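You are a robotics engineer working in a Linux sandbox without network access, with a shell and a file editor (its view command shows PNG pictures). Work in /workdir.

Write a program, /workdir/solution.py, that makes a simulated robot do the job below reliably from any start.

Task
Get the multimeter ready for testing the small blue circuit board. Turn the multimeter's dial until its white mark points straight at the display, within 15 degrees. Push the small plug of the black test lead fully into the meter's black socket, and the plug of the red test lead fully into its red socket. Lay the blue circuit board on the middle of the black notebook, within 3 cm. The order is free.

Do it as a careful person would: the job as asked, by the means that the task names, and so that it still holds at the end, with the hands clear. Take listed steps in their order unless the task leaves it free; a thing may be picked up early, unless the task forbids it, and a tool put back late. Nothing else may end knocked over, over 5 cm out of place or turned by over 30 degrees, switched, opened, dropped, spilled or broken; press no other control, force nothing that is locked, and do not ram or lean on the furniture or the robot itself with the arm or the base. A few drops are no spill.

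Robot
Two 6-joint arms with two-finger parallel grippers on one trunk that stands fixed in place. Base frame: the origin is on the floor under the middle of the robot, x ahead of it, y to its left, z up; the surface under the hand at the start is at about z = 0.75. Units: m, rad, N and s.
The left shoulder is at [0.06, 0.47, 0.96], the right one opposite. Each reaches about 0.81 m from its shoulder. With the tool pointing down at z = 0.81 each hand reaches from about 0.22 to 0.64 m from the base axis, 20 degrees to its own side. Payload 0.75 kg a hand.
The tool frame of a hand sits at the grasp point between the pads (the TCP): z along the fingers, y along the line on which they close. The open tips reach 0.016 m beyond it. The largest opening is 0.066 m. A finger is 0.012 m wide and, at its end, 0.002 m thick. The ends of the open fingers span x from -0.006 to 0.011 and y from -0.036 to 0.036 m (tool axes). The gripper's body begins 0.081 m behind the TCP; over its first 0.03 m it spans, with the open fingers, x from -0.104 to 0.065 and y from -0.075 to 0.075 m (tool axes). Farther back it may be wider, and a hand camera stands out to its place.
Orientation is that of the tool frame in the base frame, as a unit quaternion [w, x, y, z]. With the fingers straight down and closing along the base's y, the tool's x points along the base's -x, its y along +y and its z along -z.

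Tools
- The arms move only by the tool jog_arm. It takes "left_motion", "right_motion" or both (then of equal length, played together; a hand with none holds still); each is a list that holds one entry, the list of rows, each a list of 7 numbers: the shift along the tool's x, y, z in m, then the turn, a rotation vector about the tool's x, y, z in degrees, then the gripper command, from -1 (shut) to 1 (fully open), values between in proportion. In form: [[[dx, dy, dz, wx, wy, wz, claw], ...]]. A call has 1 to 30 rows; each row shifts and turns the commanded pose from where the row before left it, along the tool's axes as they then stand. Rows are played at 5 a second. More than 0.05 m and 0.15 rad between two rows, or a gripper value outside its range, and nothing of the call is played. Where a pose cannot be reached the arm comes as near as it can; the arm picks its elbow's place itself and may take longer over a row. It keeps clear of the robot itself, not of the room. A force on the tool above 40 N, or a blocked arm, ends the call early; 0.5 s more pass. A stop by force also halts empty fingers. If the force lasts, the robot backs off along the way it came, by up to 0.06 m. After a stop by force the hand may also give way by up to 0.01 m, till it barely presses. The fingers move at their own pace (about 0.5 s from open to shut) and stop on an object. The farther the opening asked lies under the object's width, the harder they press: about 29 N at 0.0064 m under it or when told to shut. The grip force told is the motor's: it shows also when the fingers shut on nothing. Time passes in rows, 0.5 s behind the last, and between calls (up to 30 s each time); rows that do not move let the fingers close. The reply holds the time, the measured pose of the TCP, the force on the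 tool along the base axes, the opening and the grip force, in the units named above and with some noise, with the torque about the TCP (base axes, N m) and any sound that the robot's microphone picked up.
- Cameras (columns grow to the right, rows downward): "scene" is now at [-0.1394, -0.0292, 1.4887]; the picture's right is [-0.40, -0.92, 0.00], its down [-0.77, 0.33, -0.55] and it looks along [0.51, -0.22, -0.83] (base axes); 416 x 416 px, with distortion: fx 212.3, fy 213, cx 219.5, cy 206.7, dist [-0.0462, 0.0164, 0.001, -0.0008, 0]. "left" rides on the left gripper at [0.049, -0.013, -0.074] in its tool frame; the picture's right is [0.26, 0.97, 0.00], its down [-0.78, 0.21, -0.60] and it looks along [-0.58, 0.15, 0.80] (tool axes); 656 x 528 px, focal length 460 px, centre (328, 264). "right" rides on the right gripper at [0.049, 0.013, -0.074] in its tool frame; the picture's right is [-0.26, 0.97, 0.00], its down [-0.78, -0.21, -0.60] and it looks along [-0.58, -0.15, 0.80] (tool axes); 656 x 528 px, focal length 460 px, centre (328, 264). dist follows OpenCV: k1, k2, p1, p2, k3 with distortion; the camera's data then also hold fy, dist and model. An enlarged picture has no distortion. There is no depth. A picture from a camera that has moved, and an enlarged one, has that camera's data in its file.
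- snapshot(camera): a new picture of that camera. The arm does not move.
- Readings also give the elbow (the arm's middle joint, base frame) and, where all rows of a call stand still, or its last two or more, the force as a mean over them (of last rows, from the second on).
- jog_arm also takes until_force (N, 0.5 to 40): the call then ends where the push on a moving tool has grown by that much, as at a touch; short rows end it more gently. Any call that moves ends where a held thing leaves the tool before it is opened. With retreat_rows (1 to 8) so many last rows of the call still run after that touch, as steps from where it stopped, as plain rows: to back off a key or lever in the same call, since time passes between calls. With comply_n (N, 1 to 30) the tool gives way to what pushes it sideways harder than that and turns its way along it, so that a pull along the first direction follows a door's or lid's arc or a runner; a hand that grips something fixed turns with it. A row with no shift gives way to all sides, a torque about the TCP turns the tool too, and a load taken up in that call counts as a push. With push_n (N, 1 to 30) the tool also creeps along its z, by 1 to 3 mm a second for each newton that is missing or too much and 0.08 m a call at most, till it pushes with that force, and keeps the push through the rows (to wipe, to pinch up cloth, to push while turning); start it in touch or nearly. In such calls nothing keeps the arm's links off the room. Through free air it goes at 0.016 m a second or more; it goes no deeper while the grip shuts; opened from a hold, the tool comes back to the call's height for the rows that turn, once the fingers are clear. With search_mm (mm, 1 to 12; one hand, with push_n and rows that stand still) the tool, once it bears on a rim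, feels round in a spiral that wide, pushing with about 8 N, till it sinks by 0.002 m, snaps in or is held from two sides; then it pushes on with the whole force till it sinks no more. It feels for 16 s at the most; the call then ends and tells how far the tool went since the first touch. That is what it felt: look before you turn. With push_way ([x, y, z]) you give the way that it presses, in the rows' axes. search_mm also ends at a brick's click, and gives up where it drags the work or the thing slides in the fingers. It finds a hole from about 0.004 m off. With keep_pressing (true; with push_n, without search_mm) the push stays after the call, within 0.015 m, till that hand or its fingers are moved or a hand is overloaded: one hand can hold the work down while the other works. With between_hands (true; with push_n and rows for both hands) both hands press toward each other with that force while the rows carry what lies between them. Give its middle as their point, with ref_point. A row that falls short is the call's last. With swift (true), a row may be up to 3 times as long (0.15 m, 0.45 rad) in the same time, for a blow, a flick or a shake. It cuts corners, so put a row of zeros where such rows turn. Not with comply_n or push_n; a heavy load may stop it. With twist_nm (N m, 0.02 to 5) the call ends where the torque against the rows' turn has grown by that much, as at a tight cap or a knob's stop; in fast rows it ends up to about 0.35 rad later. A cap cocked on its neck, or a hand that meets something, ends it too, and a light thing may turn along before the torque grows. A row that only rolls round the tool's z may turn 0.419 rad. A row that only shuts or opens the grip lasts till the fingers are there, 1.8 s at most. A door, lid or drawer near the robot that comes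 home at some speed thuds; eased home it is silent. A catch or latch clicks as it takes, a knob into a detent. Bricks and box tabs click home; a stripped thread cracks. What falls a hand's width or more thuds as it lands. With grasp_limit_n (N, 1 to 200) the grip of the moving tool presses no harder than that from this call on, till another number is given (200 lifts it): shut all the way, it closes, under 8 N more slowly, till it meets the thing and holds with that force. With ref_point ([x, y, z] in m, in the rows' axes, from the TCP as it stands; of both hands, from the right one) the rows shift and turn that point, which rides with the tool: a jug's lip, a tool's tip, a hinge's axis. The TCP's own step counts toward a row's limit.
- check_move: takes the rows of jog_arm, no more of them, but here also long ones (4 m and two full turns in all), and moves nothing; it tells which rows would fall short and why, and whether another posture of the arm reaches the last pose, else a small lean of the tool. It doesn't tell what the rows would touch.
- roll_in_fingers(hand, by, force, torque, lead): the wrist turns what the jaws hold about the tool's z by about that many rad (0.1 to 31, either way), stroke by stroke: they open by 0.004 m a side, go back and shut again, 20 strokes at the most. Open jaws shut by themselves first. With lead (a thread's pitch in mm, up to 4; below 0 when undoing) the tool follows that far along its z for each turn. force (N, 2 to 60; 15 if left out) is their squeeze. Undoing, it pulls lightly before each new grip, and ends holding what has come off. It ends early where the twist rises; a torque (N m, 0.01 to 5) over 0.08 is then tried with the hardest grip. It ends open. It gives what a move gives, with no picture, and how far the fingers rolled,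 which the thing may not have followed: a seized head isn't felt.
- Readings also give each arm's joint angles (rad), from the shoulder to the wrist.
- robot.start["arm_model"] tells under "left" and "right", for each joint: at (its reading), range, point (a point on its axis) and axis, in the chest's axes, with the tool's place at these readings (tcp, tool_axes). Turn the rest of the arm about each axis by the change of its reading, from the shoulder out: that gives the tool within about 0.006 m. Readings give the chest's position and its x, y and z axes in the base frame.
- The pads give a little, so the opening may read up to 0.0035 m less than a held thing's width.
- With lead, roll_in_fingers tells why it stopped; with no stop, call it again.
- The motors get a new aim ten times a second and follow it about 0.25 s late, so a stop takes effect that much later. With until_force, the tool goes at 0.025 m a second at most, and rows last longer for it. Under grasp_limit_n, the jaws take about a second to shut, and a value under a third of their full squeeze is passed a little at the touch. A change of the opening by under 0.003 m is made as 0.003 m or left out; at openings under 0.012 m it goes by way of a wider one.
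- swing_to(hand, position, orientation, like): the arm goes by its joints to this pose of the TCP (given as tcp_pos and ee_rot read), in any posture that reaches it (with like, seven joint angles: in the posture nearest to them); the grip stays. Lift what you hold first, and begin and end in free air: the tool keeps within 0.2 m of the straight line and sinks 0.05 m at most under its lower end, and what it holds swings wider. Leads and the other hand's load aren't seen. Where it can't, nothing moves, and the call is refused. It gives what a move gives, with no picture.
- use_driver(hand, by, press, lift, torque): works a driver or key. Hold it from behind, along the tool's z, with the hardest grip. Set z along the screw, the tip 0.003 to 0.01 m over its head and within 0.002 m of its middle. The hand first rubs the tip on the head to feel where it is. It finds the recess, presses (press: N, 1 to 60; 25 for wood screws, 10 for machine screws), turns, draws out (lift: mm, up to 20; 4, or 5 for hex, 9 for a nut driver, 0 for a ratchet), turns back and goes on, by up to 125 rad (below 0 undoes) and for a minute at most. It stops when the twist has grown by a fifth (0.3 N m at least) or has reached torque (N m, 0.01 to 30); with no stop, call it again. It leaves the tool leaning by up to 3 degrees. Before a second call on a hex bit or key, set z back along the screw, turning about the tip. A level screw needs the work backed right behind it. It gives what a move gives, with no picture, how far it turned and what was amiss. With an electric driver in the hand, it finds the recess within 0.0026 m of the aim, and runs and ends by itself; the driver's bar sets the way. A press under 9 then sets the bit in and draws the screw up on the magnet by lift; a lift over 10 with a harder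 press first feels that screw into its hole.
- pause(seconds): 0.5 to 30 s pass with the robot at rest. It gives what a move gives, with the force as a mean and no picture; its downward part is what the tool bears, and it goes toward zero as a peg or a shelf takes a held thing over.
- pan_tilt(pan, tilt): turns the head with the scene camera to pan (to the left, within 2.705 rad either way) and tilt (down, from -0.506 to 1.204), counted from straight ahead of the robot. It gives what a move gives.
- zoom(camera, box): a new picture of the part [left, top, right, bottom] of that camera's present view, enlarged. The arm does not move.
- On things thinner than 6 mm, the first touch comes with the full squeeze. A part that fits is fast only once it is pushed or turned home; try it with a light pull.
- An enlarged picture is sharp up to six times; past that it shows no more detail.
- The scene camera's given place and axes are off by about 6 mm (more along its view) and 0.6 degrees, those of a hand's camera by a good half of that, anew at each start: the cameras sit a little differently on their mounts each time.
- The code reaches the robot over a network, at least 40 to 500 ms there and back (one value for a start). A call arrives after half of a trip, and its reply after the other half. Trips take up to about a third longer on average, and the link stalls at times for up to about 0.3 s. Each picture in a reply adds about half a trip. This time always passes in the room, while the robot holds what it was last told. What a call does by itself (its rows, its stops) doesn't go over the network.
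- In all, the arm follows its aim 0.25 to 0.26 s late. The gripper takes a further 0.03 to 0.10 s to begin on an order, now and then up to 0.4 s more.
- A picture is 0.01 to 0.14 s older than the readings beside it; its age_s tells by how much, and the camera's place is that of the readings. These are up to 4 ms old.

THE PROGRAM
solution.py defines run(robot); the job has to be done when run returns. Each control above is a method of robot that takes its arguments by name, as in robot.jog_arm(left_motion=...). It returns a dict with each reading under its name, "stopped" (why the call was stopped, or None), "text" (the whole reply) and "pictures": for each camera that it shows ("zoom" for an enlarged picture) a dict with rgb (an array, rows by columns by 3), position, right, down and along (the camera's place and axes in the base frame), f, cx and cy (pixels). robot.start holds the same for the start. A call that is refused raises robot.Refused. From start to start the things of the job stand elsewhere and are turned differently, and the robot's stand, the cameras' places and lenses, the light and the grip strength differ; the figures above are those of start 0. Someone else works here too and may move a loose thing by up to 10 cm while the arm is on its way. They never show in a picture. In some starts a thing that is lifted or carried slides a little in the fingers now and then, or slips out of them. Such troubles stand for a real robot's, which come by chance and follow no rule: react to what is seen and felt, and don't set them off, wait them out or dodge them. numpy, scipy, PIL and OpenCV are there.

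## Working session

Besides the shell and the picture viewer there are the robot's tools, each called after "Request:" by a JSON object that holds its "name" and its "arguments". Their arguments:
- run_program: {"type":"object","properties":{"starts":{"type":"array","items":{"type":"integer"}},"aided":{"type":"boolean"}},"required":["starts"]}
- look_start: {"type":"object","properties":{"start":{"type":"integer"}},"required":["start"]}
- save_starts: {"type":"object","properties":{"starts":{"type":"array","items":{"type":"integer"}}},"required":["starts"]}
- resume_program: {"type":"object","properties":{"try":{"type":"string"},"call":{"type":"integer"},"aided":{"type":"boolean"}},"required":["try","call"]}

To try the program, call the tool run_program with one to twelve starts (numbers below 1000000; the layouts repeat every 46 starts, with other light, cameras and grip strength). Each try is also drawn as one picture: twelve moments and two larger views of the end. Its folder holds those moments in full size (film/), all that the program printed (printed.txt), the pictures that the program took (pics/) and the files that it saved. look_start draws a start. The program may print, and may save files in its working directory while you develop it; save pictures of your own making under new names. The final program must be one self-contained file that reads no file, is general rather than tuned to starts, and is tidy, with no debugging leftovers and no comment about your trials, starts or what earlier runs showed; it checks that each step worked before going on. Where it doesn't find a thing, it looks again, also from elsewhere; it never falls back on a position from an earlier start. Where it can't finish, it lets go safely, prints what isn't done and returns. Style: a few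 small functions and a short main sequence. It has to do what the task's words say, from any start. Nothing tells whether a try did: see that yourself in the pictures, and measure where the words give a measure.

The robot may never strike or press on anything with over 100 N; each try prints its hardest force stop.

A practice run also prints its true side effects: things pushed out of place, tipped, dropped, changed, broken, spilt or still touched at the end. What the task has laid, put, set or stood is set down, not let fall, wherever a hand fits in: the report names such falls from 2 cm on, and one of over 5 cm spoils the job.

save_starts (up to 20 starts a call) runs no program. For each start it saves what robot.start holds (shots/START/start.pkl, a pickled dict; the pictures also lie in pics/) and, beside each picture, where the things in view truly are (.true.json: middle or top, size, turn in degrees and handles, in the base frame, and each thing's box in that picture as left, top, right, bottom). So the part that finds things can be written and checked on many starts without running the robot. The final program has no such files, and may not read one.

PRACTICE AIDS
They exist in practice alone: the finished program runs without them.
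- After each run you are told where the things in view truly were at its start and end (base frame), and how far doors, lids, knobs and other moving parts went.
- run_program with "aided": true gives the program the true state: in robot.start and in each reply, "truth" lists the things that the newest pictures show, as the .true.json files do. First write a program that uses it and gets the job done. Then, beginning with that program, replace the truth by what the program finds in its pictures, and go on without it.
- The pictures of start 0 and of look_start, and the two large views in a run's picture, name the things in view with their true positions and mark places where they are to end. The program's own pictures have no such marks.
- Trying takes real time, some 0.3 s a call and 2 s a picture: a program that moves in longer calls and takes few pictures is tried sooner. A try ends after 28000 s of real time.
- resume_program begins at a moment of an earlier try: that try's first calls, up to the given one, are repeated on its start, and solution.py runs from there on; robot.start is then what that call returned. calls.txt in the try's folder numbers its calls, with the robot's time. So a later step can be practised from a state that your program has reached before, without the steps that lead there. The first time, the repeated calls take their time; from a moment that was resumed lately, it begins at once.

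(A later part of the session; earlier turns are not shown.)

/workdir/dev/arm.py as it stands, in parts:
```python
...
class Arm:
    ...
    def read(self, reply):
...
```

Request:
{"name": "run_program", "arguments": {"starts": [0,17,4,6,13,49,20,21], "aided": true}}

```text
start 0: the program ran to its end; ended at 575 s after 281 calls; force stops 0; side effects: meter was pushed out of place; picture: runs/041_start0/film.png
truly, at the start (base frame, m): range dial middle [0.349, -0.048, 0.78], turned to 45.0 degrees (shut 0.0, open 270.0); multimeter middle [0.353, -0.048, 0.763], turned -95.0 degrees; salvaged circuit board middle [0.3, -0.166, 0.754], turned -109.0 degrees; notebook middle [0.59, -0.138, 0.756], turned -90.0 degrees; test probe middle [0.348, 0.19, 0.755], turned -90.0 degrees; small battery middle [0.479, 0.138, 0.759], turned -78.0 degrees; case screw middle [0.502, 0.057, 0.756], turned 50.0 degrees; case screw middle [0.516, 0.047, 0.756], turned -50.0 degrees; power resistor middle [0.486, -0.408, 0.758], turned -84.0 degrees; test lead middle [0.27, -0.082, 0.753]; ruler middle [0.426, -0.36, 0.751], turned -90.0 degrees; small battery middle [0.461, 0.196, 0.759], turned -87.0 degrees; test lead middle [0.244, 0.162, 0.743]; case screw middle [0.529, 0.056, 0.756], turned 5.0 degrees; screw tray middle [0.525, 0.05, 0.756], turned -94.0 degrees; small battery middle [0.524, 0.139, 0.759], turned -98.0 degrees
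truly, at the end (base frame, m): range dial middle [0.35, -0.053, 0.78], turned to 135.0 degrees (shut 0.0, open 270.0); test lead plug middle [0.304, -0.021, 0.784], turned -45.0 degrees; multimeter middle [0.353, -0.056, 0.763], turned -139.0 degrees; test lead plug middle [0.313, -0.04, 0.784], turned 40.0 degrees; salvaged circuit board middle [0.589, -0.13, 0.767], turned -147.0 degrees; notebook middle [0.59, -0.138, 0.756], turned -90.0 degrees; test probe middle [0.297, -0.25, 0.756], turned -104.0 degrees; spare circuit board middle [0.37, -0.24, 0.754], turned -90.0 degrees; test probe middle [0.348, 0.19, 0.755], turned -90.0 degrees; steel parts dish middle [0.3, -0.48, 0.771], turned -90.0 degrees; test lead middle [0.266, 0.14, 0.753]; ruler middle [0.426, -0.36, 0.751], turned -90.0 degrees; small battery middle [0.461, 0.196, 0.759], turned -87.0 degrees; glass fuse middle [0.492, -0.303, 0.757], turned -98.0 degrees; power resistor middle [0.486, -0.408, 0.758], turned -84.0 degrees; small battery middle [0.495, 0.195, 0.759], turned -91.0 degrees
truly, parts that move: range dial turns from 0 (shut) to 270 (open) degrees: 45 at the start, 44.6 to 135 on the way, 135 at the end
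Trouble: the multimeter is not where it was seen.
Trouble: the right arm was stopped: stopped in row 7 (right hand): the held thing left the tool; the commanded pose is now the measured one.
All done.
PLAN red 0.9 right flip 0 tilt 2 swing -90
STOP right [ 4.6 10.3  1.5] 0.067 stopped in row 7 (right ha
PLAN red 0.92 right flip 0 tilt 2 swing -90
PUSH right 0.081 10 True
PLAN black 1.88 right flip 180 tilt 12 swing 0
PUSH right 0.063 18 True

start 17: the program ran to its end; ended at 2095 s after 623 calls; force stops 0; side effects: none; picture: runs/041_start17/film.png
truly, at the start (base frame, m): range dial middle [0.376, -0.046, 0.78], turned to 45.0 degrees (shut 0.0, open 270.0); multimeter middle [0.377, -0.042, 0.763], turned -12.0 degrees; salvaged circuit board middle [0.385, -0.175, 0.754], turned -126.0 degrees; notebook middle [0.603, -0.114, 0.756], turned 174.0 degrees; case screw middle [0.502, 0.058, 0.756], turned 50.0 degrees; test lead middle [0.242, 0.12, 0.748]; case screw middle [0.516, 0.047, 0.756], turned -50.0 degrees; small battery middle [0.479, 0.138, 0.759], turned -78.0 degrees; test probe middle [0.348, 0.19, 0.755], turned -90.0 degrees; screw tray middle [0.525, 0.05, 0.756], turned -94.0 degrees; case screw middle [0.529, 0.056, 0.756], turned 5.0 degrees; spare circuit board middle [0.37, -0.24, 0.754], turned -90.0 degrees; case screw middle [0.543, 0.044, 0.756], turned -10.0 degrees; small battery middle [0.461, 0.196, 0.759], turned -87.0 degrees; test lead middle [0.189, -0.027, 0.728]; small battery middle [0.524, 0.139, 0.759], turned -98.0 degrees
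truly, at the end (base frame, m): range dial middle [0.376, -0.054, 0.78], turned to 135.0 degrees (shut 0.0, open 270.0); test lead plug middle [0.229, -0.12, 0.754], turned -27.0 degrees; multimeter middle [0.377, -0.05, 0.763], turned -12.0 degrees; test lead plug middle [0.379, -0.086, 0.784], turned -42.0 degrees; salvaged circuit board middle [0.595, -0.111, 0.767], turned -145.0 degrees; notebook middle [0.603, -0.114, 0.756], turned 174.0 degrees; test probe middle [0.292, -0.26, 0.755], turned -90.0 degrees; spare circuit board middle [0.37, -0.24, 0.754], turned -90.0 degrees; steel parts dish middle [0.3, -0.48, 0.771], turned -90.0 degrees; ruler middle [0.426, -0.36, 0.751], turned -90.0 degrees; test probe middle [0.348, 0.19, 0.755], turned -90.0 degrees; glass fuse middle [0.492, -0.302, 0.757], turned -98.0 degrees; power resistor middle [0.486, -0.408, 0.758], turned -84.0 degrees; test lead middle [0.278, 0.107, 0.755]; small battery middle [0.461, 0.196, 0.759], turned -87.0 degrees; blown fuse middle [0.532, -0.304, 0.757], turned -88.0 degrees
truly, parts that move: range dial turns from 0 (shut) to 270 (open) degrees: 45 at the start, 44.7 to 135 on the way, 135 at the end; computer power button slides from 0 (shut) to 2 (open) mm: -0 at the start, -0 to -0 on the way, -0 at the end
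Trouble: the right arm was stopped: stopped in row 7 (right hand): the held thing left the tool; the commanded pose is now the measured one.
Trouble: a place is out of the right arm's reach.
Trouble: there is no room for a plug.
Trouble: there is no room for a plug.
Trouble: the black plug is out of reach.
Trouble: the black plug is out of reach.
Trouble: the black plug is out of reach.
Trouble: the black plug was not found.
Trouble: the black plug was not found.
Trouble: the plug is not in the fingers.
Trouble: the black plug was not found.
Trouble: the black plug is out of reach.
Not done: the black plug.
PLAN red 0.51 right flip 0 tilt 22 swing 60
PUSH right 0.087 6 True
PLAN black 1.82 right flip 180 tilt -10 swing 0
STOP right [1.6 4.2 0.5] 0.245 stopped in row 7 (right hand)
PLAN black 2.31 right flip 0 tilt 32 swing -90
PLAN black 2.31 right flip 0 tilt 32 swing -90
PLAN black 0.25 right flip 338 tilt 0 swing LYING
PLAN black 0.71 left flip 328 tilt 0 swing LYING

start 4: the program ran to its end; ended at 349 s after 197 calls; force stops 0; side effects: none; picture: runs/041_start4/film.png
truly, at the start (base frame, m): range dial middle [0.293, 0.042, 0.78], turned to 45.0 degrees (shut 0.0, open 270.0); test lead plug middle [0.408, -0.195, 0.757], turned 59.0 degrees; multimeter middle [0.297, 0.042, 0.763], turned -83.0 degrees; test lead plug middle [0.445, 0.1, 0.757], turned -105.0 degrees; salvaged circuit board middle [0.281, -0.157, 0.754], turned 53.0 degrees; notebook middle [0.609, -0.122, 0.756], turned 10.0 degrees; spare circuit board middle [0.42, -0.24, 0.754], turned -90.0 degrees; test probe middle [0.342, -0.26, 0.755], turned -90.0 degrees; ruler middle [0.476, -0.36, 0.751], turned -90.0 degrees; glass fuse middle [0.542, -0.302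, 0.757], turned -98.0 degrees; blown fuse middle [0.582, -0.304, 0.757], turned -88.0 degrees; power resistor middle [0.536, -0.408, 0.758], turned -84.0 degrees; test probe middle [0.402, 0.19, 0.755], turned -89.0 degrees; steel parts dish middle [0.35, -0.48, 0.771], turned -90.0 degrees; test lead middle [0.322, -0.042, 0.752]; parts tray middle [0.585, -0.37, 0.758], turned -92.0 degrees
truly, at the end (base frame, m): range dial middle [0.29, 0.046, 0.78], turned to 135.0 degrees (shut 0.0, open 270.0); test lead plug middle [0.238, 0.027, 0.787], turned 3.0 degrees; multimeter middle [0.294, 0.047, 0.763], turned -84.0 degrees; test lead plug middle [0.263, 0.031, 0.784], turned -153.0 degrees; salvaged circuit board middle [0.61, -0.117, 0.767], turned -58.0 degrees; notebook middle [0.609, -0.122, 0.756], turned 10.0 degrees; test probe middle [0.341, -0.258, 0.755], turned -86.0 degrees; test lead middle [0.322, 0.166, 0.764]; steel parts dish middle [0.35, -0.48, 0.771], turned -90.0 degrees; test probe middle [0.402, 0.19, 0.755], turned -90.0 degrees; spare circuit board middle [0.42, -0.24, 0.754], turned -90.0 degrees; ruler middle [0.476, -0.36, 0.751], turned -90.0 degrees; small battery middle [0.511, 0.196, 0.759], turned -87.0 degrees; glass fuse middle [0.542, -0.302, 0.757], turned -98.0 degrees; power resistor middle [0.536, -0.408, 0.758], turned -84.0 degrees; test lead middle [0.296, 0.007, 0.757]
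truly, parts that move: range dial turns from 0 (shut) to 270 (open) degrees: 45 at the start, 44.5 to 135 on the way, 135 at the end
All done.
PLAN red 0.22 left flip 180 tilt 12 swing 15
PUSH left 0.1 10 True
PLAN black 1.35 right flip 180 tilt 2 swing 0
PUSH right 0.063 10 True

start 6: the program ran to its end; ended at 538 s after 239 calls; force stops 0; side effects: none; picture: runs/041_start6/film.png
truly, at the start (base frame, m): range dial middle [0.306, 0.128, 0.78], turned to 45.0 degrees (shut 0.0, open 270.0); multimeter middle [0.308, 0.132, 0.763], turned -29.0 degrees; salvaged circuit board middle [0.364, -0.047, 0.754], turned 32.0 degrees; notebook middle [0.52, 0.014, 0.756], turned -92.0 degrees; test probe middle [0.352, 0.29, 0.755], turned -90.0 degrees; test lead middle [0.344, 0.351, 0.754]; small battery middle [0.461, 0.296, 0.759], turned -87.0 degrees; small battery middle [0.479, 0.238, 0.759], turned -78.0 degrees; small battery middle [0.495, 0.295, 0.759], turned -91.0 degrees; battery tray middle [0.51, 0.27, 0.758], turned -88.0 degrees; small battery middle [0.524, 0.239, 0.759], turned -98.0 degrees; case screw middle [0.502, 0.158, 0.756], turned 50.0 degrees; small battery middle [0.529, 0.295, 0.759], turned -95.0 degrees; test probe middle [0.291, -0.16, 0.756], turned -90.0 degrees; case screw middle [0.516, 0.147, 0.756], turned -50.0 degrees; case screw middle [0.529, 0.156, 0.756], turned 5.0 degrees
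truly, at the end (base frame, m): range dial middle [0.306, 0.126, 0.78], turned to 135.0 degrees (shut 0.0, open 270.0); test lead plug middle [0.295, 0.071, 0.784], turned 78.0 degrees; multimeter middle [0.308, 0.13, 0.763], turned -28.0 degrees; test lead plug middle [0.303, 0.095, 0.784], turned -101.0 degrees; salvaged circuit board middle [0.514, 0.013, 0.767], turned 47.0 degrees; notebook middle [0.52, 0.014, 0.756], turned -92.0 degrees; steel parts dish middle [0.3, -0.38, 0.771], turned -90.0 degrees; test lead middle [0.336, 0.33, 0.759]; test probe middle [0.352, 0.29, 0.755], turned -90.0 degrees; test probe middle [0.291, -0.16, 0.755], turned -85.0 degrees; ruler middle [0.426, -0.26, 0.751], turned -90.0 degrees; small battery middle [0.461, 0.296, 0.759], turned -87.0 degrees; spare circuit board middle [0.37, -0.14, 0.754], turned -90.0 degrees; power resistor middle [0.486, -0.308, 0.758], turned -84.0 degrees; small battery middle [0.479, 0.238, 0.759], turned -78.0 degrees; battery tray middle [0.51, 0.27, 0.758], turned -88.0 degrees
truly, parts that move: range dial turns from 0 (shut) to 270 (open) degrees: 45 at the start, 44.2 to 135 on the way, 135 at the end
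Trouble: the right arm was stopped: stopped in row 7 (right hand): the held thing left the tool; the commanded pose is now the measured one.
All done.
PLAN black 0.49 right flip 180 tilt 22 swing 15
STOP right [-2.2 -4.3 -1.1] 0.111 stopped in row 7 (right ha
PLAN black 0.01 left flip 0 tilt 12 swing 15
PUSH left 0.143 14 True
PLAN red 0.21 left flip 180 tilt 12 swing 15
PUSH left 0.163 34 True

start 13: the program ran to its end; ended at 436 s after 242 calls; force stops 0; side effects: none; picture: runs/041_start13/film.png
truly, at the start (base frame, m): range dial middle [0.417, -0.006, 0.78], turned to 45.0 degrees (shut 0.0, open 270.0); multimeter middle [0.416, -0.002, 0.763], turned 12.0 degrees; test lead plug middle [0.34, 0.117, 0.757], turned -165.0 degrees; salvaged circuit board middle [0.401, -0.131, 0.754], turned 86.0 degrees; notebook middle [0.626, -0.076, 0.756], turned 14.0 degrees; test probe middle [0.34, -0.21, 0.756], turned -90.0 degrees; spare circuit board middle [0.42, -0.19, 0.754], turned -90.0 degrees; test probe middle [0.398, 0.24, 0.755], turned -90.0 degrees; test lead middle [0.417, 0.245, 0.753]; small battery middle [0.529, 0.188, 0.759], turned -78.0 degrees; case screw middle [0.552, 0.108, 0.756], turned 50.0 degrees; ruler middle [0.476, -0.31, 0.751], turned -90.0 degrees; small battery middle [0.511, 0.246, 0.759], turned -87.0 degrees; case screw middle [0.566, 0.097, 0.756], turned -50.0 degrees; glass fuse middle [0.542, -0.252, 0.757], turned -98.0 degrees; test lead middle [0.222, -0.036, 0.68]
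truly, at the end (base frame, m): range dial middle [0.414, -0.003, 0.78], turned to 135.0 degrees (shut 0.0, open 270.0); test lead plug middle [0.432, -0.051, 0.784], turned 42.0 degrees; multimeter middle [0.413, 0.001, 0.763], turned 10.0 degrees; test lead plug middle [0.432, -0.028, 0.784], turned -69.0 degrees; salvaged circuit board middle [0.62, -0.076, 0.767], turned 36.0 degrees; notebook middle [0.626, -0.076, 0.756], turned 14.0 degrees; steel parts dish middle [0.35, -0.43, 0.771], turned -90.0 degrees; test probe middle [0.338, -0.209, 0.756], turned -85.0 degrees; test probe middle [0.398, 0.24, 0.755], turned -90.0 degrees; test lead middle [0.424, 0.232, 0.756]; spare circuit board middle [0.42, -0.19, 0.754], turned -90.0 degrees; ruler middle [0.476, -0.31, 0.751], turned -90.0 degrees; small battery middle [0.511, 0.246, 0.759], turned -87.0 degrees; power resistor middle [0.536, -0.358, 0.758], turned -84.0 degrees; test lead middle [0.25, -0.055, 0.719]; small battery middle [0.545, 0.245, 0.759], turned -91.0 degrees
truly, parts that move: range dial turns from 0 (shut) to 270 (open) degrees: 45 at the start, 45 to 135 on the way, 135 at the end
Trouble: the blue board is not where it was seen.
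All done.
PLAN black 1.11 right flip 0 tilt -10 swing -60
PUSH right 0.062 10 True
PLAN red 0.75 left flip 180 tilt 32 swing 15
PUSH left 0.074 34 False
PUSH left 0.048 34 False

start 49: the program ran to its end; ended at 382 s after 204 calls; force stops 0; side effects: none; picture: runs/041_start49/film.png
truly, at the start (base frame, m): range dial middle [0.28, -0.019, 0.78], turned to 45.0 degrees (shut 0.0, open 270.0); test lead plug middle [0.408, -0.117, 0.758], turned 94.0 degrees; multimeter middle [0.276, -0.019, 0.763], turned 95.0 degrees; salvaged circuit board middle [0.39, -0.036, 0.754], turned -16.0 degrees; notebook middle [0.56, -0.13, 0.756], turned -90.0 degrees; test probe middle [0.348, 0.19, 0.755], turned -90.0 degrees; test lead middle [0.285, 0.225, 0.753]; test lead middle [0.285, -0.018, 0.758]; small battery middle [0.479, 0.138, 0.759], turned -78.0 degrees; small battery middle [0.461, 0.196, 0.759], turned -87.0 degrees; case screw middle [0.502, 0.057, 0.756], turned 50.0 degrees; small battery middle [0.495, 0.195, 0.759], turned -91.0 degrees; battery tray middle [0.51, 0.17, 0.758], turned -88.0 degrees; small battery middle [0.524, 0.139, 0.759], turned -98.0 degrees; case screw middle [0.516, 0.047, 0.756], turned -50.0 degrees; case screw middle [0.529, 0.056, 0.756], turned 5.0 degrees
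truly, at the end (base frame, m): range dial middle [0.282, -0.026, 0.78], turned to 135.0 degrees (shut 0.0, open 270.0); test lead plug middle [0.334, -0.008, 0.784], turned -177.0 degrees; multimeter middle [0.278, -0.026, 0.763], turned 94.0 degrees; test lead plug middle [0.31, -0.006, 0.784], turned -40.0 degrees; salvaged circuit board middle [0.557, -0.127, 0.767], turned -57.0 degrees; notebook middle [0.56, -0.13, 0.756], turned -90.0 degrees; test probe middle [0.292, -0.26, 0.755], turned -89.0 degrees; test lead middle [0.301, 0.201, 0.755]; spare circuit board middle [0.37, -0.24, 0.754], turned -90.0 degrees; steel parts dish middle [0.3, -0.48, 0.771], turned -90.0 degrees; test probe middle [0.348, 0.19, 0.755], turned -90.0 degrees; ruler middle [0.426, -0.36, 0.751], turned -90.0 degrees; glass fuse middle [0.492, -0.303, 0.757], turned -98.0 degrees; power resistor middle [0.486, -0.408, 0.758], turned -84.0 degrees; small battery middle [0.461, 0.196, 0.759], turned -87.0 degrees; small battery middle [0.495, 0.195, 0.759], turned -91.0 degrees
truly, parts that move: range dial turns from 0 (shut) to 270 (open) degrees: 45 at the start, 44.7 to 135 on the way, 135 at the end; computer power button slides from 0 (shut) to 2 (open) mm: -0 at the start, -0 to -0 on the way, -0 at the end
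All done.
PLAN red 0.33 left flip 180 tilt 12 swing -45
PUSH left 0.089 14 True
PLAN black 0.71 right flip 0 tilt 2 swing 0
PUSH right 0.059 18 True

start 20: the program ran to its end; ended at 374 s after 208 calls; force stops 0; side effects: none; picture: runs/041_start20/film.png
truly, at the start (base frame, m): range dial middle [0.276, 0.112, 0.78], turned to 45.0 degrees (shut 0.0, open 270.0); test lead plug middle [0.375, -0.009, 0.758], turned 84.0 degrees; multimeter middle [0.277, 0.108, 0.763], turned -159.0 degrees; test lead plug middle [0.338, -0.018, 0.757], turned 131.0 degrees; salvaged circuit board middle [0.362, -0.249, 0.754], turned -135.0 degrees; notebook middle [0.594, -0.07, 0.756], turned -169.0 degrees; test probe middle [0.292, -0.21, 0.755], turned -90.0 degrees; spare circuit board middle [0.37, -0.19, 0.754], turned -90.0 degrees; test lead middle [0.252, 0.053, 0.752]; test lead middle [0.377, 0.138, 0.752]; test probe middle [0.349, 0.24, 0.756], turned -90.0 degrees; glass fuse middle [0.492, -0.253, 0.757], turned -98.0 degrees; ruler middle [0.426, -0.31, 0.751], turned -90.0 degrees; blown fuse middle [0.532, -0.254, 0.757], turned -88.0 degrees; small battery middle [0.479, 0.188, 0.759], turned -78.0 degrees; case screw middle [0.502, 0.107, 0.756], turned 50.0 degrees
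truly, at the end (base frame, m): range dial middle [0.275, 0.109, 0.78], turned to 135.0 degrees (shut 0.0, open 270.0); test lead plug middle [0.251, 0.151, 0.784], turned -164.0 degrees; multimeter middle [0.277, 0.105, 0.763], turned -159.0 degrees; test lead plug middle [0.253, 0.131, 0.784], turned 116.0 degrees; salvaged circuit board middle [0.592, -0.066, 0.767], turned -140.0 degrees; notebook middle [0.593, -0.071, 0.756], turned -169.0 degrees; steel parts dish middle [0.3, -0.43, 0.771], turned -90.0 degrees; test probe middle [0.349, 0.24, 0.756], turned -90.0 degrees; test probe middle [0.292, -0.21, 0.755], turned -90.0 degrees; spare circuit board middle [0.37, -0.19, 0.754], turned -90.0 degrees; ruler middle [0.426, -0.31, 0.751], turned -90.0 degrees; test lead middle [0.35, 0.162, 0.757]; small battery middle [0.461, 0.246, 0.759], turned -87.0 degrees; power resistor middle [0.486, -0.358, 0.758], turned -84.0 degrees; test lead middle [0.244, 0.077, 0.757]; glass fuse middle [0.492, -0.253, 0.757], turned -98.0 degrees
truly, parts that move: range dial turns from 0 (shut) to 270 (open) degrees: 45 at the start, 45 to 135 on the way, 135 at the end
All done.
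PLAN red 0.02 left flip 0 tilt 12 swing 0
PUSH left 0.266 34 True
PLAN black 1.74 left flip 0 tilt 12 swing -90
PUSH left 0.225 14 True

start 21: the program ran to its end; ended at 385 s after 214 calls; force stops 0; side effects: none; picture: runs/041_start21/film.png
truly, at the start (base frame, m): range dial middle [0.417, 0.073, 0.78], turned to 45.0 degrees (shut 0.0, open 270.0); multimeter middle [0.42, 0.075, 0.763], turned -56.0 degrees; salvaged circuit board middle [0.389, -0.053, 0.754], turned 73.0 degrees; notebook middle [0.591, -0.012, 0.756], turned -5.0 degrees; test probe middle [0.34, -0.16, 0.756], turned -90.0 degrees; spare circuit board middle [0.42, -0.14, 0.754], turned -90.0 degrees; test lead middle [0.268, 0.059, 0.753]; ruler middle [0.476, -0.26, 0.751], turned -90.0 degrees; glass fuse middle [0.542, -0.203, 0.757], turned -98.0 degrees; test probe middle [0.398, 0.29, 0.755], turned -90.0 degrees; test lead middle [0.29, 0.294, 0.737]; blown fuse middle [0.582, -0.204, 0.757], turned -88.0 degrees; steel parts dish middle [0.35, -0.38, 0.771], turned -90.0 degrees; power resistor middle [0.536, -0.308, 0.758], turned -84.0 degrees; small battery middle [0.529, 0.238, 0.759], turned -78.0 degrees; small battery middle [0.511, 0.296, 0.759], turned -87.0 degrees
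truly, at the end (base frame, m): range dial middle [0.414, 0.071, 0.78], turned to 135.0 degrees (shut 0.0, open 270.0); test lead plug middle [0.371, 0.035, 0.784], turned 39.0 degrees; multimeter middle [0.418, 0.072, 0.763], turned -67.0 degrees; test lead plug middle [0.394, 0.047, 0.784], turned -155.0 degrees; salvaged circuit board middle [0.59, -0.011, 0.767], turned 42.0 degrees; notebook middle [0.591, -0.012, 0.756], turned -5.0 degrees; test lead middle [0.339, 0.258, 0.756]; steel parts dish middle [0.35, -0.38, 0.771], turned -90.0 degrees; test probe middle [0.398, 0.29, 0.755], turned -90.0 degrees; test probe middle [0.339, -0.16, 0.756], turned -86.0 degrees; ruler middle [0.476, -0.26, 0.751], turned -90.0 degrees; test lead middle [0.278, 0.063, 0.755]; spare circuit board middle [0.42, -0.14, 0.754], turned -90.0 degrees; small battery middle [0.511, 0.296, 0.759], turned -87.0 degrees; power resistor middle [0.536, -0.308, 0.758], turned -84.0 degrees; small battery middle [0.529, 0.238, 0.759], turned -78.0 degrees
truly, parts that move: range dial turns from 0 (shut) to 270 (open) degrees: 45 at the start, 44.3 to 135 on the way, 135 at the end
All done.
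PLAN black 1.03 right flip 180 tilt 12 swing 15
PUSH right 0.03 14 True
PLAN red 2.26 left flip 180 tilt -10 swing 0
PUSH left 0.06 10 True
```

```bash
cd /workdir; for s in 0 4; do echo == $s; grep -v '^keep\|glide\|nudge\|^offsets\|^mount\|^guess\|  press' runs/041_start$s/log.txt | cut -c1-150 | awk '/^sight/{if(n++>3 && 0)next} {print}' | head -150 | tail -n +8 | grep -v 'travel'; done | head -170
```

```text
== 0
sight 51 [355.4 -51.4 773.9] yaw -97.9 z [ 0.01  -0.006  1.   ]
sight 53 [356.8 -56.3 776.2] yaw -96.8 z [ 0.002 -0.007  1.   ]
sight 39 [359.9 -57.3 776. ] yaw -97.1 z [-0.004  0.008  1.   ]
mark 181 0.88
sight 40 [359.9 -58.  776. ] yaw -97.1 z [-0.001  0.006  1.   ]
dial shut None [359.3 -57.7 796. ] yaw -95.6 z [-0.012 -0.001 -1.   ] [ 9.1 13.   0. ] [-0.2, 0.12, 0.03] 0.0058 29.0 []
HEARD ['heard: click']
dial turned None [358.3 -61.9 795.8] yaw 173.8 z [-0.005 -0.014 -1.   ] [ 7.1 10.   3.9] [-0.27, 0.48, 0.09] 0.0058 29.0 ['heard: click']
sight 0 [359.9 -58.  776. ] yaw -97.1 z [-0.001  0.006  1.   ]
TROUBLE the multimeter is not where it was seen
meter 0.54 [362.1 -60.6 776. ] yaw -140.0 z [0. 0. 1.] [(array([0.43, 0.27]), array([0.9 , 0.58]))]
sight 39 [359.9 -62.5 775.9] yaw -141.4 z [-0.003  0.005  1.   ]
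mark 135 0.86
sight 43 [359.1 -61.8 776.1] yaw -141.6 z [0.002 0.009 1.   ]
dial shut None [359.3 -61.7 796.1] yaw 172.8 z [-0.014 -0.001 -1.   ] [-7.1 -9.6  2.5] [0.4, -0.24, -0.03] 0.0058 28.6 []
HEARD ['heard: click']
dial turned None [359.5 -61.7 795.9] yaw 128.6 z [-0.    -0.006 -1.   ] [ 7.7 13.3 16.8] [-0.43, 0.17, 0.17] 0.0058 28.8 ['heard: click']
sight 52 [360.3 -63.4 775.9] yaw -141.8 z [ 0.001 -0.002  1.   ]
mark 90 0.96
board 0.78 [ 315.  -175.5  750. ] yaw 70.0 z [0. 0. 1.]
notebook 0.84 [ 607. -150.  750.] yaw 88.0 z [0. 0. 1.]
see board 0.78 [ 308.7 -172.7  750. ] yaw 70.0 z [0. 0. 1.]
PLAN leads 255 0.015 True
sight 50 [345.6 -65.3 785.1] yaw -138.5 z [0.019 0.069 0.997]
sight 49 [348.8 -45.2 775.8] yaw -139.4 z [-0.004 -0.005  1.   ]
sight 27 [348.6 -47.8 775.9] yaw -140.2 z [-0.003 -0.009  1.   ]
sight 52 [351.1 -47.1 776. ] yaw -140.2 z [ 0.001 -0.003  1.   ]
see plug red 0.5 [346.6 180.6 747.8] yaw 92.7 z [-0.029 -0.029  0.999] -2
see plug red 0.53 [352.9 180.3 753.2] yaw 102.0 z [-0.453 -0.005  0.891] -26
see plug red 0.71 [346.5 190.7 756.9] yaw 0.7 z [ 0.013 -1.    -0.003] 90
see plug red 1.56 [214.6  26.2 752.3] yaw 179.5 z [-0.009  0.028  1.   ] 2
see plug black 1.52 [ 334.8 -262.5  750.9] yaw -53.5 z [0.005 0.001 1.   ] 0
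see plug red 1.56 [214.5  26.6 752.4] yaw 179.5 z [0.006 0.019 1.   ] 1
PLAN red 0.9 right flip 0 tilt 2 swing -90
see plug red 1.28 [227.7  17.4 750.7] yaw 176.8 z [0.003 0.003 1.   ] 0
see plug red 1.56 [227.9  17.2 750.1] yaw 177.3 z [-0.     0.001  1.   ] 0
plug shut None [225.2  17.1 770.2] yaw -3.2 z [-0.052 -0.004 -0.999] [-1.1 -3.6  4.3] [0.25, -0.23, -0.01] 0.0077 29.2 []
see held 1.27 [-0.   0.4  0.7 -0.2 -0.2 -0. ] 0.0077
STOP right [ 4.6 10.3  1.5] 0.067 stopped in row 7 (right hand): the held thing left the tool; the commanded pose is now the measured one
TROUBLE the right arm was stopped: stopped in row 7 (right hand): the held thing left the tool; the commanded pose is now the measured one
meter 0.52 [362.1 -60.6 776. ] yaw -140.0 z [0. 0. 1.] [(array([0.43, 0.28]), array([0.9 , 0.58]))]
see plug red 1.46 [222.6   8.5 753.6] yaw 171.3 z [ 0.308 -0.055  0.95 ] 0
PLAN red 0.92 right flip 0 tilt 2 swing -90
see plug red 1.42 [236.3  -2.  751.5] yaw 168.1 z [ 0.307 -0.062  0.95 ] 0
see plug red 1.91 [236.8  -2.2 751.2] yaw 168.2 z [ 0.307 -0.07   0.949] 0
plug shut None [240.7  -2.  773.5] yaw -10.8 z [-0.331  0.067 -0.941] [ 5.8 10.4 -0.6] [-0.07, -0.14, -0.02] 0.0077 28.3 []
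see held 1.41 [ 0.9  0.2 -0.3 -0.9  0.1 -0.5] 0.0077
see held 1.29 [ 0.5 -0.1 -1.  -0.6  0.1 -1.1] 0.0077
sight 41 [361.1 -62.7 775.8] yaw -141.8 z [ 0.001 -0.001  1.   ]
see held 1.23 [ 0.  -0.  -0.  -0.6 -0.1 -0.7] 0.0077
glimpse 34 29 [ 0.2  0.3 -0.2  0.   0.   0. ]
  over [ 1.1  1.7  9.1  0.2 -0.4  0.1]
see held 1.3 [-0.1  0.1  0.1 -0.6  0.2 -1.3] 0.0077
glimpse 35 29 [-0.   0.1  0.1 -0.   0.  -0. ]
  over [-0.7  0.7  6.6 -0.2  0.2 -0.2]
HEARD ['heard: snap']
PUSH right 0.081 10 True
see held 1.23 [-0.1  0.1  0.2 -0.2 -0.  -1.2] 0.0077
glimpse 34 28 [-0.4  1.1  0.3 -0.1  0.   0.2]
sight 52 [359.8 -64.1 776.2] yaw -141.6 z [0.004 0.004 1.   ]
SEATED red 1.62 [ 1.1  0.7  2.2  0.   0.9 -1.2]
see plug black 1.46 [ 334.5 -262.2  750.4] yaw -53.6 z [ 0.009 -0.001  1.   ] 0
PLAN black 1.88 right flip 180 tilt 12 swing 0
see plug black 1.61 [ 335.2 -264.8  750.7] yaw -53.8 z [ 0.011 -0.007  1.   ] 0
see plug black 1.95 [ 335.3 -264.9  751. ] yaw -53.8 z [ 0.011 -0.008  1.   ] 0
plug shut None [ 335.7 -265.7  772.2] yaw -53.0 z [-0.12   0.167 -0.979] [-3.5 -2.4  5.9] [0.03, 0.1, -0.06] 0.0077 29.4 []
see held 1.4 [-0.7 -0.2 -0.   0.8  0.   0.5] 0.0077
see held 1.43 [ 0.5 -0.1  0.4  0.3 -0.4  3.6] 0.0077
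sight 32 [360.6 -61.8 775.5] yaw -141.6 z [0.    0.009 1.   ]
see held 1.56 [0.1 0.  0.3 0.5 0.4 4.5] 0.0077
glimpse 28 25 [ 0.3  0.1 -0.1  0.   0.1  0. ]
  over [ 0.3 -0.1  9.7  0.4  0.5  0.4]
see held 1.46 [-0.1 -0.2  0.1 -0.3  0.4  4.8] 0.0077
glimpse 28 24 [ 0.3 -0.   0.   0.   0.  -0. ]
  over [-0.7  0.1  5.2  0.5  1.4  0.3]
HEARD ['heard: snap']
PUSH right 0.063 18 True
see held 1.51 [-0.1 -0.1  0.2 -0.8  0.6  4.8] 0.0077
glimpse 24 19 [-1.1 -0.   0.2 -0.1  0.1  0.2]
sight 44 [360.9 -61.6 775.9] yaw -141.4 z [-0.001  0.01   1.   ]
SEATED black 1.47 [-0.1  0.1  1.5 -0.1  0.2  4.4]
board 0.79 [ 310.5 -175.5  750. ] yaw 70.0 z [0. 0. 1.]
notebook 0.84 [ 607. -150.  750.] yaw 88.0 z [0. 0. 1.]
see board 0.79 [ 306.3 -173.4  750. ] yaw 70.0 z [0. 0. 1.]
PLAN leads 276 0.008 True
PLAN board right 0.054 0.187 [ 315.3 -176.7  767.5] yaw 160.0 z [ 0.243 -0.089 -0.966] [ 368.7 -179.5  767.5] yaw 160.0 z [ 0.243 -0.089 -0.966]
see board 0.74 [ 307.  -174.1  750. ] yaw 70.0 z [0. 0. 1.]
board shut None [ 313.2 -175.3  767.3] yaw 161.6 z [ 0.243 -0.09  -0.966] [ -7.8 -10.9  11.9] [0.06, 0.01, 0.04] 0.0408 29.0 []
board over None [ 362.3 -177.5  770.7] yaw 160.7 z [ 0.237 -0.093 -0.967] [-10.5 -11.6   3.5] [0.45, -0.13, -0.02] 0.0408 29.4 []
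board laid None [ 364.1 -176.6  767.2] yaw 161.1 z [ 0.241 -0.091 -0.966] [-8.4 -9.1  6.2] [-0.25, 0.06, -0.08] 0.0408 29.2 []
board 0.76 [ 366.  -175.5  750. ] yaw 70.0 z [0. 0. 1.]
notebook 0.84 [ 607. -150.  750.] yaw 88.0 z [0. 0. 1.]
see board 0.79 [ 360.4 -174.8  750. ] yaw 70.0 z [0. 0. 1.]
PLAN leads 94 0.03 False
PLAN board right 0.044 0.06 [ 359.9 -176.1  767.5] yaw -110.0 z [ 0.089  0.243 -0.966] [ 596.8 -152.   780.8] yaw -149.3 z [ 0.404  0.239 -0.883]
see board 0.77 [ 359.7 -175.5  750. ] yaw 70.0 z [0. 0. 1.]
board shut None [ 355.4 -174.8  765.8] yaw -109.4 z [ 0.082  0.243 -0.967] [-0.6 -2.6 10.8] [-0.14, 0.3, 0.09] 0.031 28.5 []
board over None [ 591.2 -149.7  804.4] yaw -149.9 z [ 0.397  0.231 -0.889] [-19.5 -11.7   2.3] [0.15, -0.21, 0.0] 0.031 29.0 []
board laid None [ 594.3 -146.6  779.9] yaw -148.6 z [ 0.401  0.243 -0.883] [-13.2  -8.5   9.5] [-0.01, 0.22, 0.05] 0.031 29.1 []
== 4
sight 49 [293.4  43.9 776. ] yaw -81.3 z [ 0.011 -0.007  1.   ]
sight 54 [293.4  42.4 775.1] yaw -81.1 z [-0.002 -0.009  1.   ]
sight 46 [292.3  42.7 775.9] yaw -80.6 z [ 0.001 -0.004  1.   ]
mark 181 0.65
sight 38 [291.8  43.7 775.8] yaw -80.6 z [ 0.004 -0.004  1.   ]
dial shut None [292.6  43.9 796.2] yaw 100.1 z [-0.002  0.002 -1.   ] [  8.1 -15.3  -1. ] [0.33, 0.34, 0.05] 0.0057 30.8 []
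HEARD ['heard: click, click']
dial turned None [292.2  46.  796.2] yaw 9.5 z [-0.004  0.007 -1.   ] [ 3.9 -5.7  0.8] [-0.16, 0.07, 0.07] 0.0057 30.9 ['heard: click, click']
sight 48 [290.8  47.  776. ] yaw -80.9 z [-0.    -0.005  1.   ]
mark 92 0.79
board 0.76 [ 288. -168.  750.] yaw 50.0 z [0. 0. 1.]
notebook 0.88 [ 616. -132.  750.] yaw 12.0 z [0. 0. 1.]
sight 39 [292.3  53.4 780.3] yaw -84.3 z [-0.02  -0.013  1.   ]
sight 45 [288.9  42.9 776.2] yaw -84.5 z [ 0.006 -0.009  1.   ]
sight 51 [288.6  46.4 775.8] yaw -83.2 z [0.002 0.007 1.   ]
sight 26 [291.3  49.9 777.4] yaw -83.6 z [-0.002  0.002  1.   ]
see board 0.82 [ 278.9 -154.7  750. ] yaw 54.0 z [0. 0. 1.]
PLAN leads 98 0.016 False
PLAN board right 0.054 0.065 [ 280.1 -155.5  767.5] yaw -36.0 z [-0.209  0.152 -0.966] [ 600.5 -122.8  780.5] yaw -147.3 z [ 0.495  0.318 -0.809]
see board 0.79 [ 278.9 -154.7  750. ] yaw 54.0 z [0. 0. 1.]
board shut None [ 280.5 -155.5  766.1] yaw -35.6 z [-0.209  0.151 -0.966] [-2.6 -3.5  6.4] [0.2, -0.26, -0.11] 0.0408 31.1 []
board over None [ 598.9 -120.2  810.7] yaw -147.2 z [ 0.49   0.323 -0.81 ] [-14.2  -8.5   4.7] [-0.26, 0.41, 0.07] 0.0408 30.8 []
board laid None [ 601.2 -122.5  780.1] yaw -147.6 z [ 0.498  0.316 -0.808] [-10.1  -5.2   5.7] [-0.27, 0.26, 0.02] 0.0408 30.7 []
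board 0.8 [ 636.  -130.5  750. ] yaw 130.0 z [0. 0. 1.]
notebook 0.83 [ 616. -132.  750.] yaw 12.0 z [0. 0. 1.]
see plug red 1.41 [441.6  95.6 751.5] yaw 76.9 z [0.003 0.008 1.   ] 0
see plug black 1.74 [ 408.5 -189.   751.1] yaw -125.7 z [-0.018 -0.023  1.   ] 0
see plug red 1.66 [441.9  98.  752. ] yaw 77.1 z [0.003 0.003 1.   ] 0
PLAN red 0.22 left flip 180 tilt 12 swing 15
see plug red 1.62 [442.   99.9 750.9] yaw 76.9 z [0.007 0.015 1.   ] 0
see plug red 1.88 [442.2 100.4 750.8] yaw 77.0 z [0.013 0.004 1.   ] 1
plug shut None [443.7 100.7 774.3] yaw 76.6 z [-0.036 -0.212 -0.977] [ 8.7 -6.5 -1.6] [-0.01, 0.17, -0.01] 0.0078 30.8 []
see held 1.47 [-1.5  0.5 -0.2  0.3  0.5  6.9] 0.0078
see held 1.55 [-1.1  0.1 -0.6  1.2  1.8  6.3] 0.0078
sight 18 [292.8  49.8 775.4] yaw -81.0 z [ 0.006 -0.014  1.   ]
see held 1.24 [ 0.9 -0.   0.7  0.6 -1.   6.2] 0.0078
glimpse 26 29 [ 0.2 -1.  -0.3  0.   0.   0.1]
  over [ 2.6  0.5 12.4 -0.5 -1.  -0. ]
see held 1.46 [ 0.1  0.2  0.   1.3 -0.1  6. ] 0.0078
glimpse 24 29 [ 0.2  0.1  0.1 -0.  -0.  -0. ]
  over [ 1.7  1.5  5.1 -0.  -0.8  0.4]
HEARD ['heard: snap']
PUSH left 0.1 10 True
see held 1.34 [-1.4 -0.   0.7  2.   5.3  5.5] 0.0078
glimpse 23 27 [-1.   0.3  0.   0.  -0.1 -0.4]
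sight 45 [290.2  47.7 775.7] yaw -81.5 z [-0.007 -0.006  1.   ]
SEATED red 1.62 [0.4 0.3 2.3 0.1 0.3 5.9]
see plug black 1.82 [ 409.5 -188.2  751.3] yaw -127.2 z [-0.04  -0.016  0.999] 1
PLAN black 1.35 right flip 180 tilt 2 swing 0
see plug black 1.88 [ 408.6 -189.   750.9] yaw -126.8 z [-0.021 -0.019  1.   ] 0
see plug black 2.09 [ 408.  -189.2  751. ] yaw -126.8 z [-0.014 -0.014  1.   ] 0
plug shut None [ 410.2 -188.3  773.2] yaw -126.5 z [ 0.032  0.042 -0.999] [-9.6 -8.8  4.4] [-0.07, 0.2, -0.02] 0.0078 30.9 []
see held 1.81 [ 0.6 -0.5 -0.3 -0.2 -1.1 -0.1] 0.0078
see held 1.32 [-0.   0.  -0.1 -0.1 -0.1 -0.3] 0.0078
sight 28 [288.1  47.7 775.4] yaw -84.1 z [-0.002 -0.004  1.   ]
see held 1.3 [ 0.1 -0.3  0.5 -1.   0.8  0.7] 0.0078
glimpse 26 24 [ 0.2 -0.   0.1  0.   0.1  0. ]
  over [-0.4 -0.  10.4 -0.   1.  -0.2]
see held 1.4 [-0.5  0.1 -1.  -0.8 -0.3 -0. ] 0.0078
glimpse 26 22 [ 0.1 -0.1  0.1  0.   0.  -0. ]
  over [-0.4  0.4  3.8  0.1  0.6 -0.1]
HEARD ['heard: snap']
PUSH right 0.063 10 True
HEARD ['heard: pop']
see held 1.57 [ 0.5 -0.   0.6 -0.8 -2.1  0.3] 0.0078
glimpse 27 21 [ 0.1 -0.7 -0.  -0.   0.   0.1]
sight 41 [289.4  47.8 775.7] yaw -81.6 z [-0.009 -0.008  1.   ]
SEATED black 1.58 [-0.2  0.3  3.6  3.   3.6 -2.6]
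board 0.8 [ 636.  -130.5  750. ] yaw 130.0 z [0. 0. 1.]
```

```bash
cd /workdir; cat > ds.py <<'EOF'
import sys,glob,re,numpy as np
for r in sys.argv[1:]:
  for f in sorted(glob.glob(f'runs/{r}_start*/log.txt')):
    L=open(f).read().split('\n')
    for i,l in enumerate(L):
        if l.startswith('dial turned'):
            sh=[x for x in L[:i] if x.startswith('dial shut')][-1]
            b=[x for x in L[:i] if x.startswith('sight')][-1]
            a=[x for x in L[i:] if (x.startswith('sight') and not x.startswith('sight 0')) or x.startswith('meter')][0]
            g=lambda s:[np.array(x.split(),float) for x in re.findall(r'\[([-\d. e]+)\]',s)]
            yaw=lambda s:float(re.search(r'yaw (\S+)',s)[1])
            print(f.split('/')[1],'Fz',g(sh)[2][2],g(l)[2][2],'dz',round(g(l)[0][2]-g(sh)[0][2],1),'tip shift',np.round(g(l)[0][:2]-g(sh)[0][:2],1),'meter turn',round((yaw(a)-yaw(b)+180)%360-180,1),'shift',np.round(g(a)[0][:2]-g(b)[0][:2],1), 'Tz',re.findall(r'\[[-\d.]+, [-\d.]+, ([-\d.]+)\]',l), [x for x in L[i:] if x.startswith('mark')][0])
EOF
python3 ds.py 035 036 041; grep -n -B12 -A8 'heard: pop' runs/041_start4/log.txt | cut -c1-160; grep -l 'pop' runs/0[34]*/log.txt
```

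```text
035_start10 Fz 4.8 11.0 dz -1.8 tip shift [-1.9  1.5] meter turn 3.4 shift [-4.2 -8.6] Tz ['0.01'] mark 89 0.49
035_start12 Fz 3.9 14.1 dz -1.0 tip shift [0.9 4.5] meter turn 2.8 shift [ -2.8 -14.3] Tz ['0.01'] mark 92 0.47
035_start13 Fz 6.4 15.6 dz 0.0 tip shift [1.5 3.9] meter turn -6.0 shift [ -4.  -14.1] Tz ['0.04'] mark 92 0.86
035_start14 Fz -1.6 0.8 dz -0.6 tip shift [0.3 2.8] meter turn -0.1 shift [0.2 3.6] Tz ['0.07'] mark 90 0.71
035_start16 Fz -0.6 0.4 dz -0.6 tip shift [-2.2  3. ] meter turn 0.7 shift [-3.2  2.8] Tz ['-0.01'] mark 92 0.55
035_start17 Fz -0.5 4.9 dz -0.3 tip shift [-2.1 -2.3] meter turn -0.2 shift [-3.8 -2.5] Tz ['0.1'] mark 91 0.59
035_start18 Fz 5.6 16.1 dz -0.4 tip shift [0.4 2. ] meter turn 0.0 shift [1.2 0.9] Tz ['-0.03'] mark 90 0.69
035_start8 Fz -0.4 1.3 dz -0.3 tip shift [-2.   1.5] meter turn 0.0 shift [-4.   0.7] Tz ['0.11'] mark 90 0.7
036_start0 Fz -1.3 2.7 dz -0.9 tip shift [-1.9  0.2] meter turn 0.2 shift [-0.2 -0.9] Tz ['0.01'] mark 90 0.54
036_start15 Fz -2.0 0.7 dz -0.6 tip shift [0.7 3.4] meter turn -0.9 shift [1.6 1.6] Tz ['-0.01'] mark 90 0.71
036_start17 Fz 0.8 3.1 dz -0.7 tip shift [-2.9 -3. ] meter turn -0.4 shift [-3.6 -1.6] Tz ['0.08'] mark 91 0.62
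036_start19 Fz -1.3 2.4 dz -0.3 tip shift [-0.5  1.8] meter turn 0.2 shift [-1.9 -0.4] Tz ['-0.02'] mark 89 0.75
036_start2 Fz 7.8 16.5 dz -0.1 tip shift [ 0.1 -0.2] meter turn 0.0 shift [-0.9  1.2] Tz ['0.09'] mark 91 0.51
036_start3 Fz 6.8 11.9 dz -0.4 tip shift [-2.2  0.7] meter turn 0.6 shift [1.3 0.4] Tz ['0.06'] mark 91 0.88
036_start5 Fz 5.3 16.8 dz 0.0 tip shift [-1.4 -0.7] meter turn 0.8 shift [-1.3  0.9] Tz ['0.02'] mark 90 1.02
036_start52 Fz -1.7 2.2 dz -0.3 tip shift [1.  1.6] meter turn -0.3 shift [-0.6  1.2] Tz ['-0.07'] mark 91 0.74
036_start7 Fz 4.5 14.0 dz -0.8 tip shift [-2.1  0.9] meter turn 0.2 shift [-1.   1.6] Tz ['0.08'] mark 91 0.67
036_start9 Fz -0.5 0.5 dz -0.5 tip shift [0.  3.2] meter turn -0.6 shift [-2.   0.8] Tz ['0.02'] mark 89 0.58
041_start0 Fz 0.0 3.9 dz -0.2 tip shift [-1.  -4.2] meter turn -42.9 shift [ 2.2 -2.6] Tz ['0.09'] mark 135 0.86
041_start0 Fz 2.5 16.8 dz -0.2 tip shift [0.2 0. ] meter turn -0.2 shift [ 1.2 -1.6] Tz ['0.17'] mark 90 0.96
041_start13 Fz 4.4 14.2 dz 0.1 tip shift [0.9 2.6] meter turn -5.6 shift [ -6.  -12.1] Tz ['0.06'] mark 92 0.86
041_start17 Fz 0.1 6.5 dz -0.3 tip shift [-2.5 -3.1] meter turn -0.2 shift [-3.2 -1.4] Tz ['0.1'] mark 91 0.62
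041_start20 Fz 3.5 16.8 dz 0.0 tip shift [0.6 1. ] meter turn 0.0 shift [ 0.6 -0.8] Tz ['-0.05'] mark 90 0.81
041_start21 Fz -0.1 1.5 dz -0.6 tip shift [0.4 3.8] meter turn -10.8 shift [-0.9  4.3] Tz ['0.09'] mark 101 0.64
041_start21 Fz 3.9 16.8 dz -0.1 tip shift [ 0.1 -0.3] meter turn -0.7 shift [ 0.9 -2.8] Tz ['0.03'] mark 92 0.64
041_start4 Fz -1.0 0.8 dz 0.0 tip shift [-0.4  2.1] meter turn -0.3 shift [-1.   3.3] Tz ['0.07'] mark 92 0.79
041_start49 Fz -1.3 3.0 dz -0.8 tip shift [-1.4 -2. ] meter turn -0.8 shift [-1.5 -4.5] Tz ['-0.04'] mark 91 0.85
041_start6 Fz 4.1 13.4 dz 0.1 tip shift [1.8 1.2] meter turn -0.3 shift [-0.8  0.9] Tz ['0.02'] mark 91 0.75
184-  over [-0.4  0.4  3.8  0.1  0.6 -0.1]
185-   nudge [-0.5  0.4 -0.3] [ 0.  -1.5 -0.7] [-1.5  1.1  2.1 29.4  0.4 -6.9]
186-   nudge [-0.   1.5  0.7] [ 0.4 -0.2 -0.6] [ -1.5 -35.    2.1  31.5   0.9 -10.5]
187-   nudge [-0.4  0.2  0.6] [ 0.4  0.3 -0.4] [ -1.9 -33.7   0.1  34.2   4.7 -13.1]
188-   nudge [-0.4 -0.3  0.4] [-0.8  0.4 -0. ] [ -2.  -33.3   0.9  29.7   3.4 -12.6]
189-   nudge [ 0.9 -0.3 -2.5] [-0.6  0.7  0.8] [ -2.5   6.5   1.2  26.9   3.9 -10.2]
190-  press 6 [-0.7  0.5  1.6] [-0.2  1.5 11.3] False
191-keep 48 touch
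192-keep 49 touchm
193-HEARD ['heard: snap']
194-  press 10 [-0.6  0.5  0.5] [ 2.7 10.8 16. ] True
195-PUSH right 0.063 10 True
196:HEARD ['heard: pop']
197-see held 1.57 [ 0.5 -0.   0.6 -0.8 -2.1  0.3] 0.0078
198-keep 50 held
199-glimpse 27 21 [ 0.1 -0.7 -0.  -0.   0.   0.1]
200-keep 51 sight
201-   glide [-1.4  0.6 -2.5] [ -2.6 -37.3  -3.5  28.7   9.5 -12.3]
202-  travel right 0.81 [ 250. -320. 1000.] yaw -135.0 z [ 0.  0. -1.]
203-  travel left 0.81 [284.6  37.8 849.2] yaw 116.0 z [-0.15   0.307 -0.94 ]
204-sight 41 [289.4  47.8 775.7] yaw -81.6 z [-0.009 -0.008  1.   ]
runs/041_start4/log.txt
```

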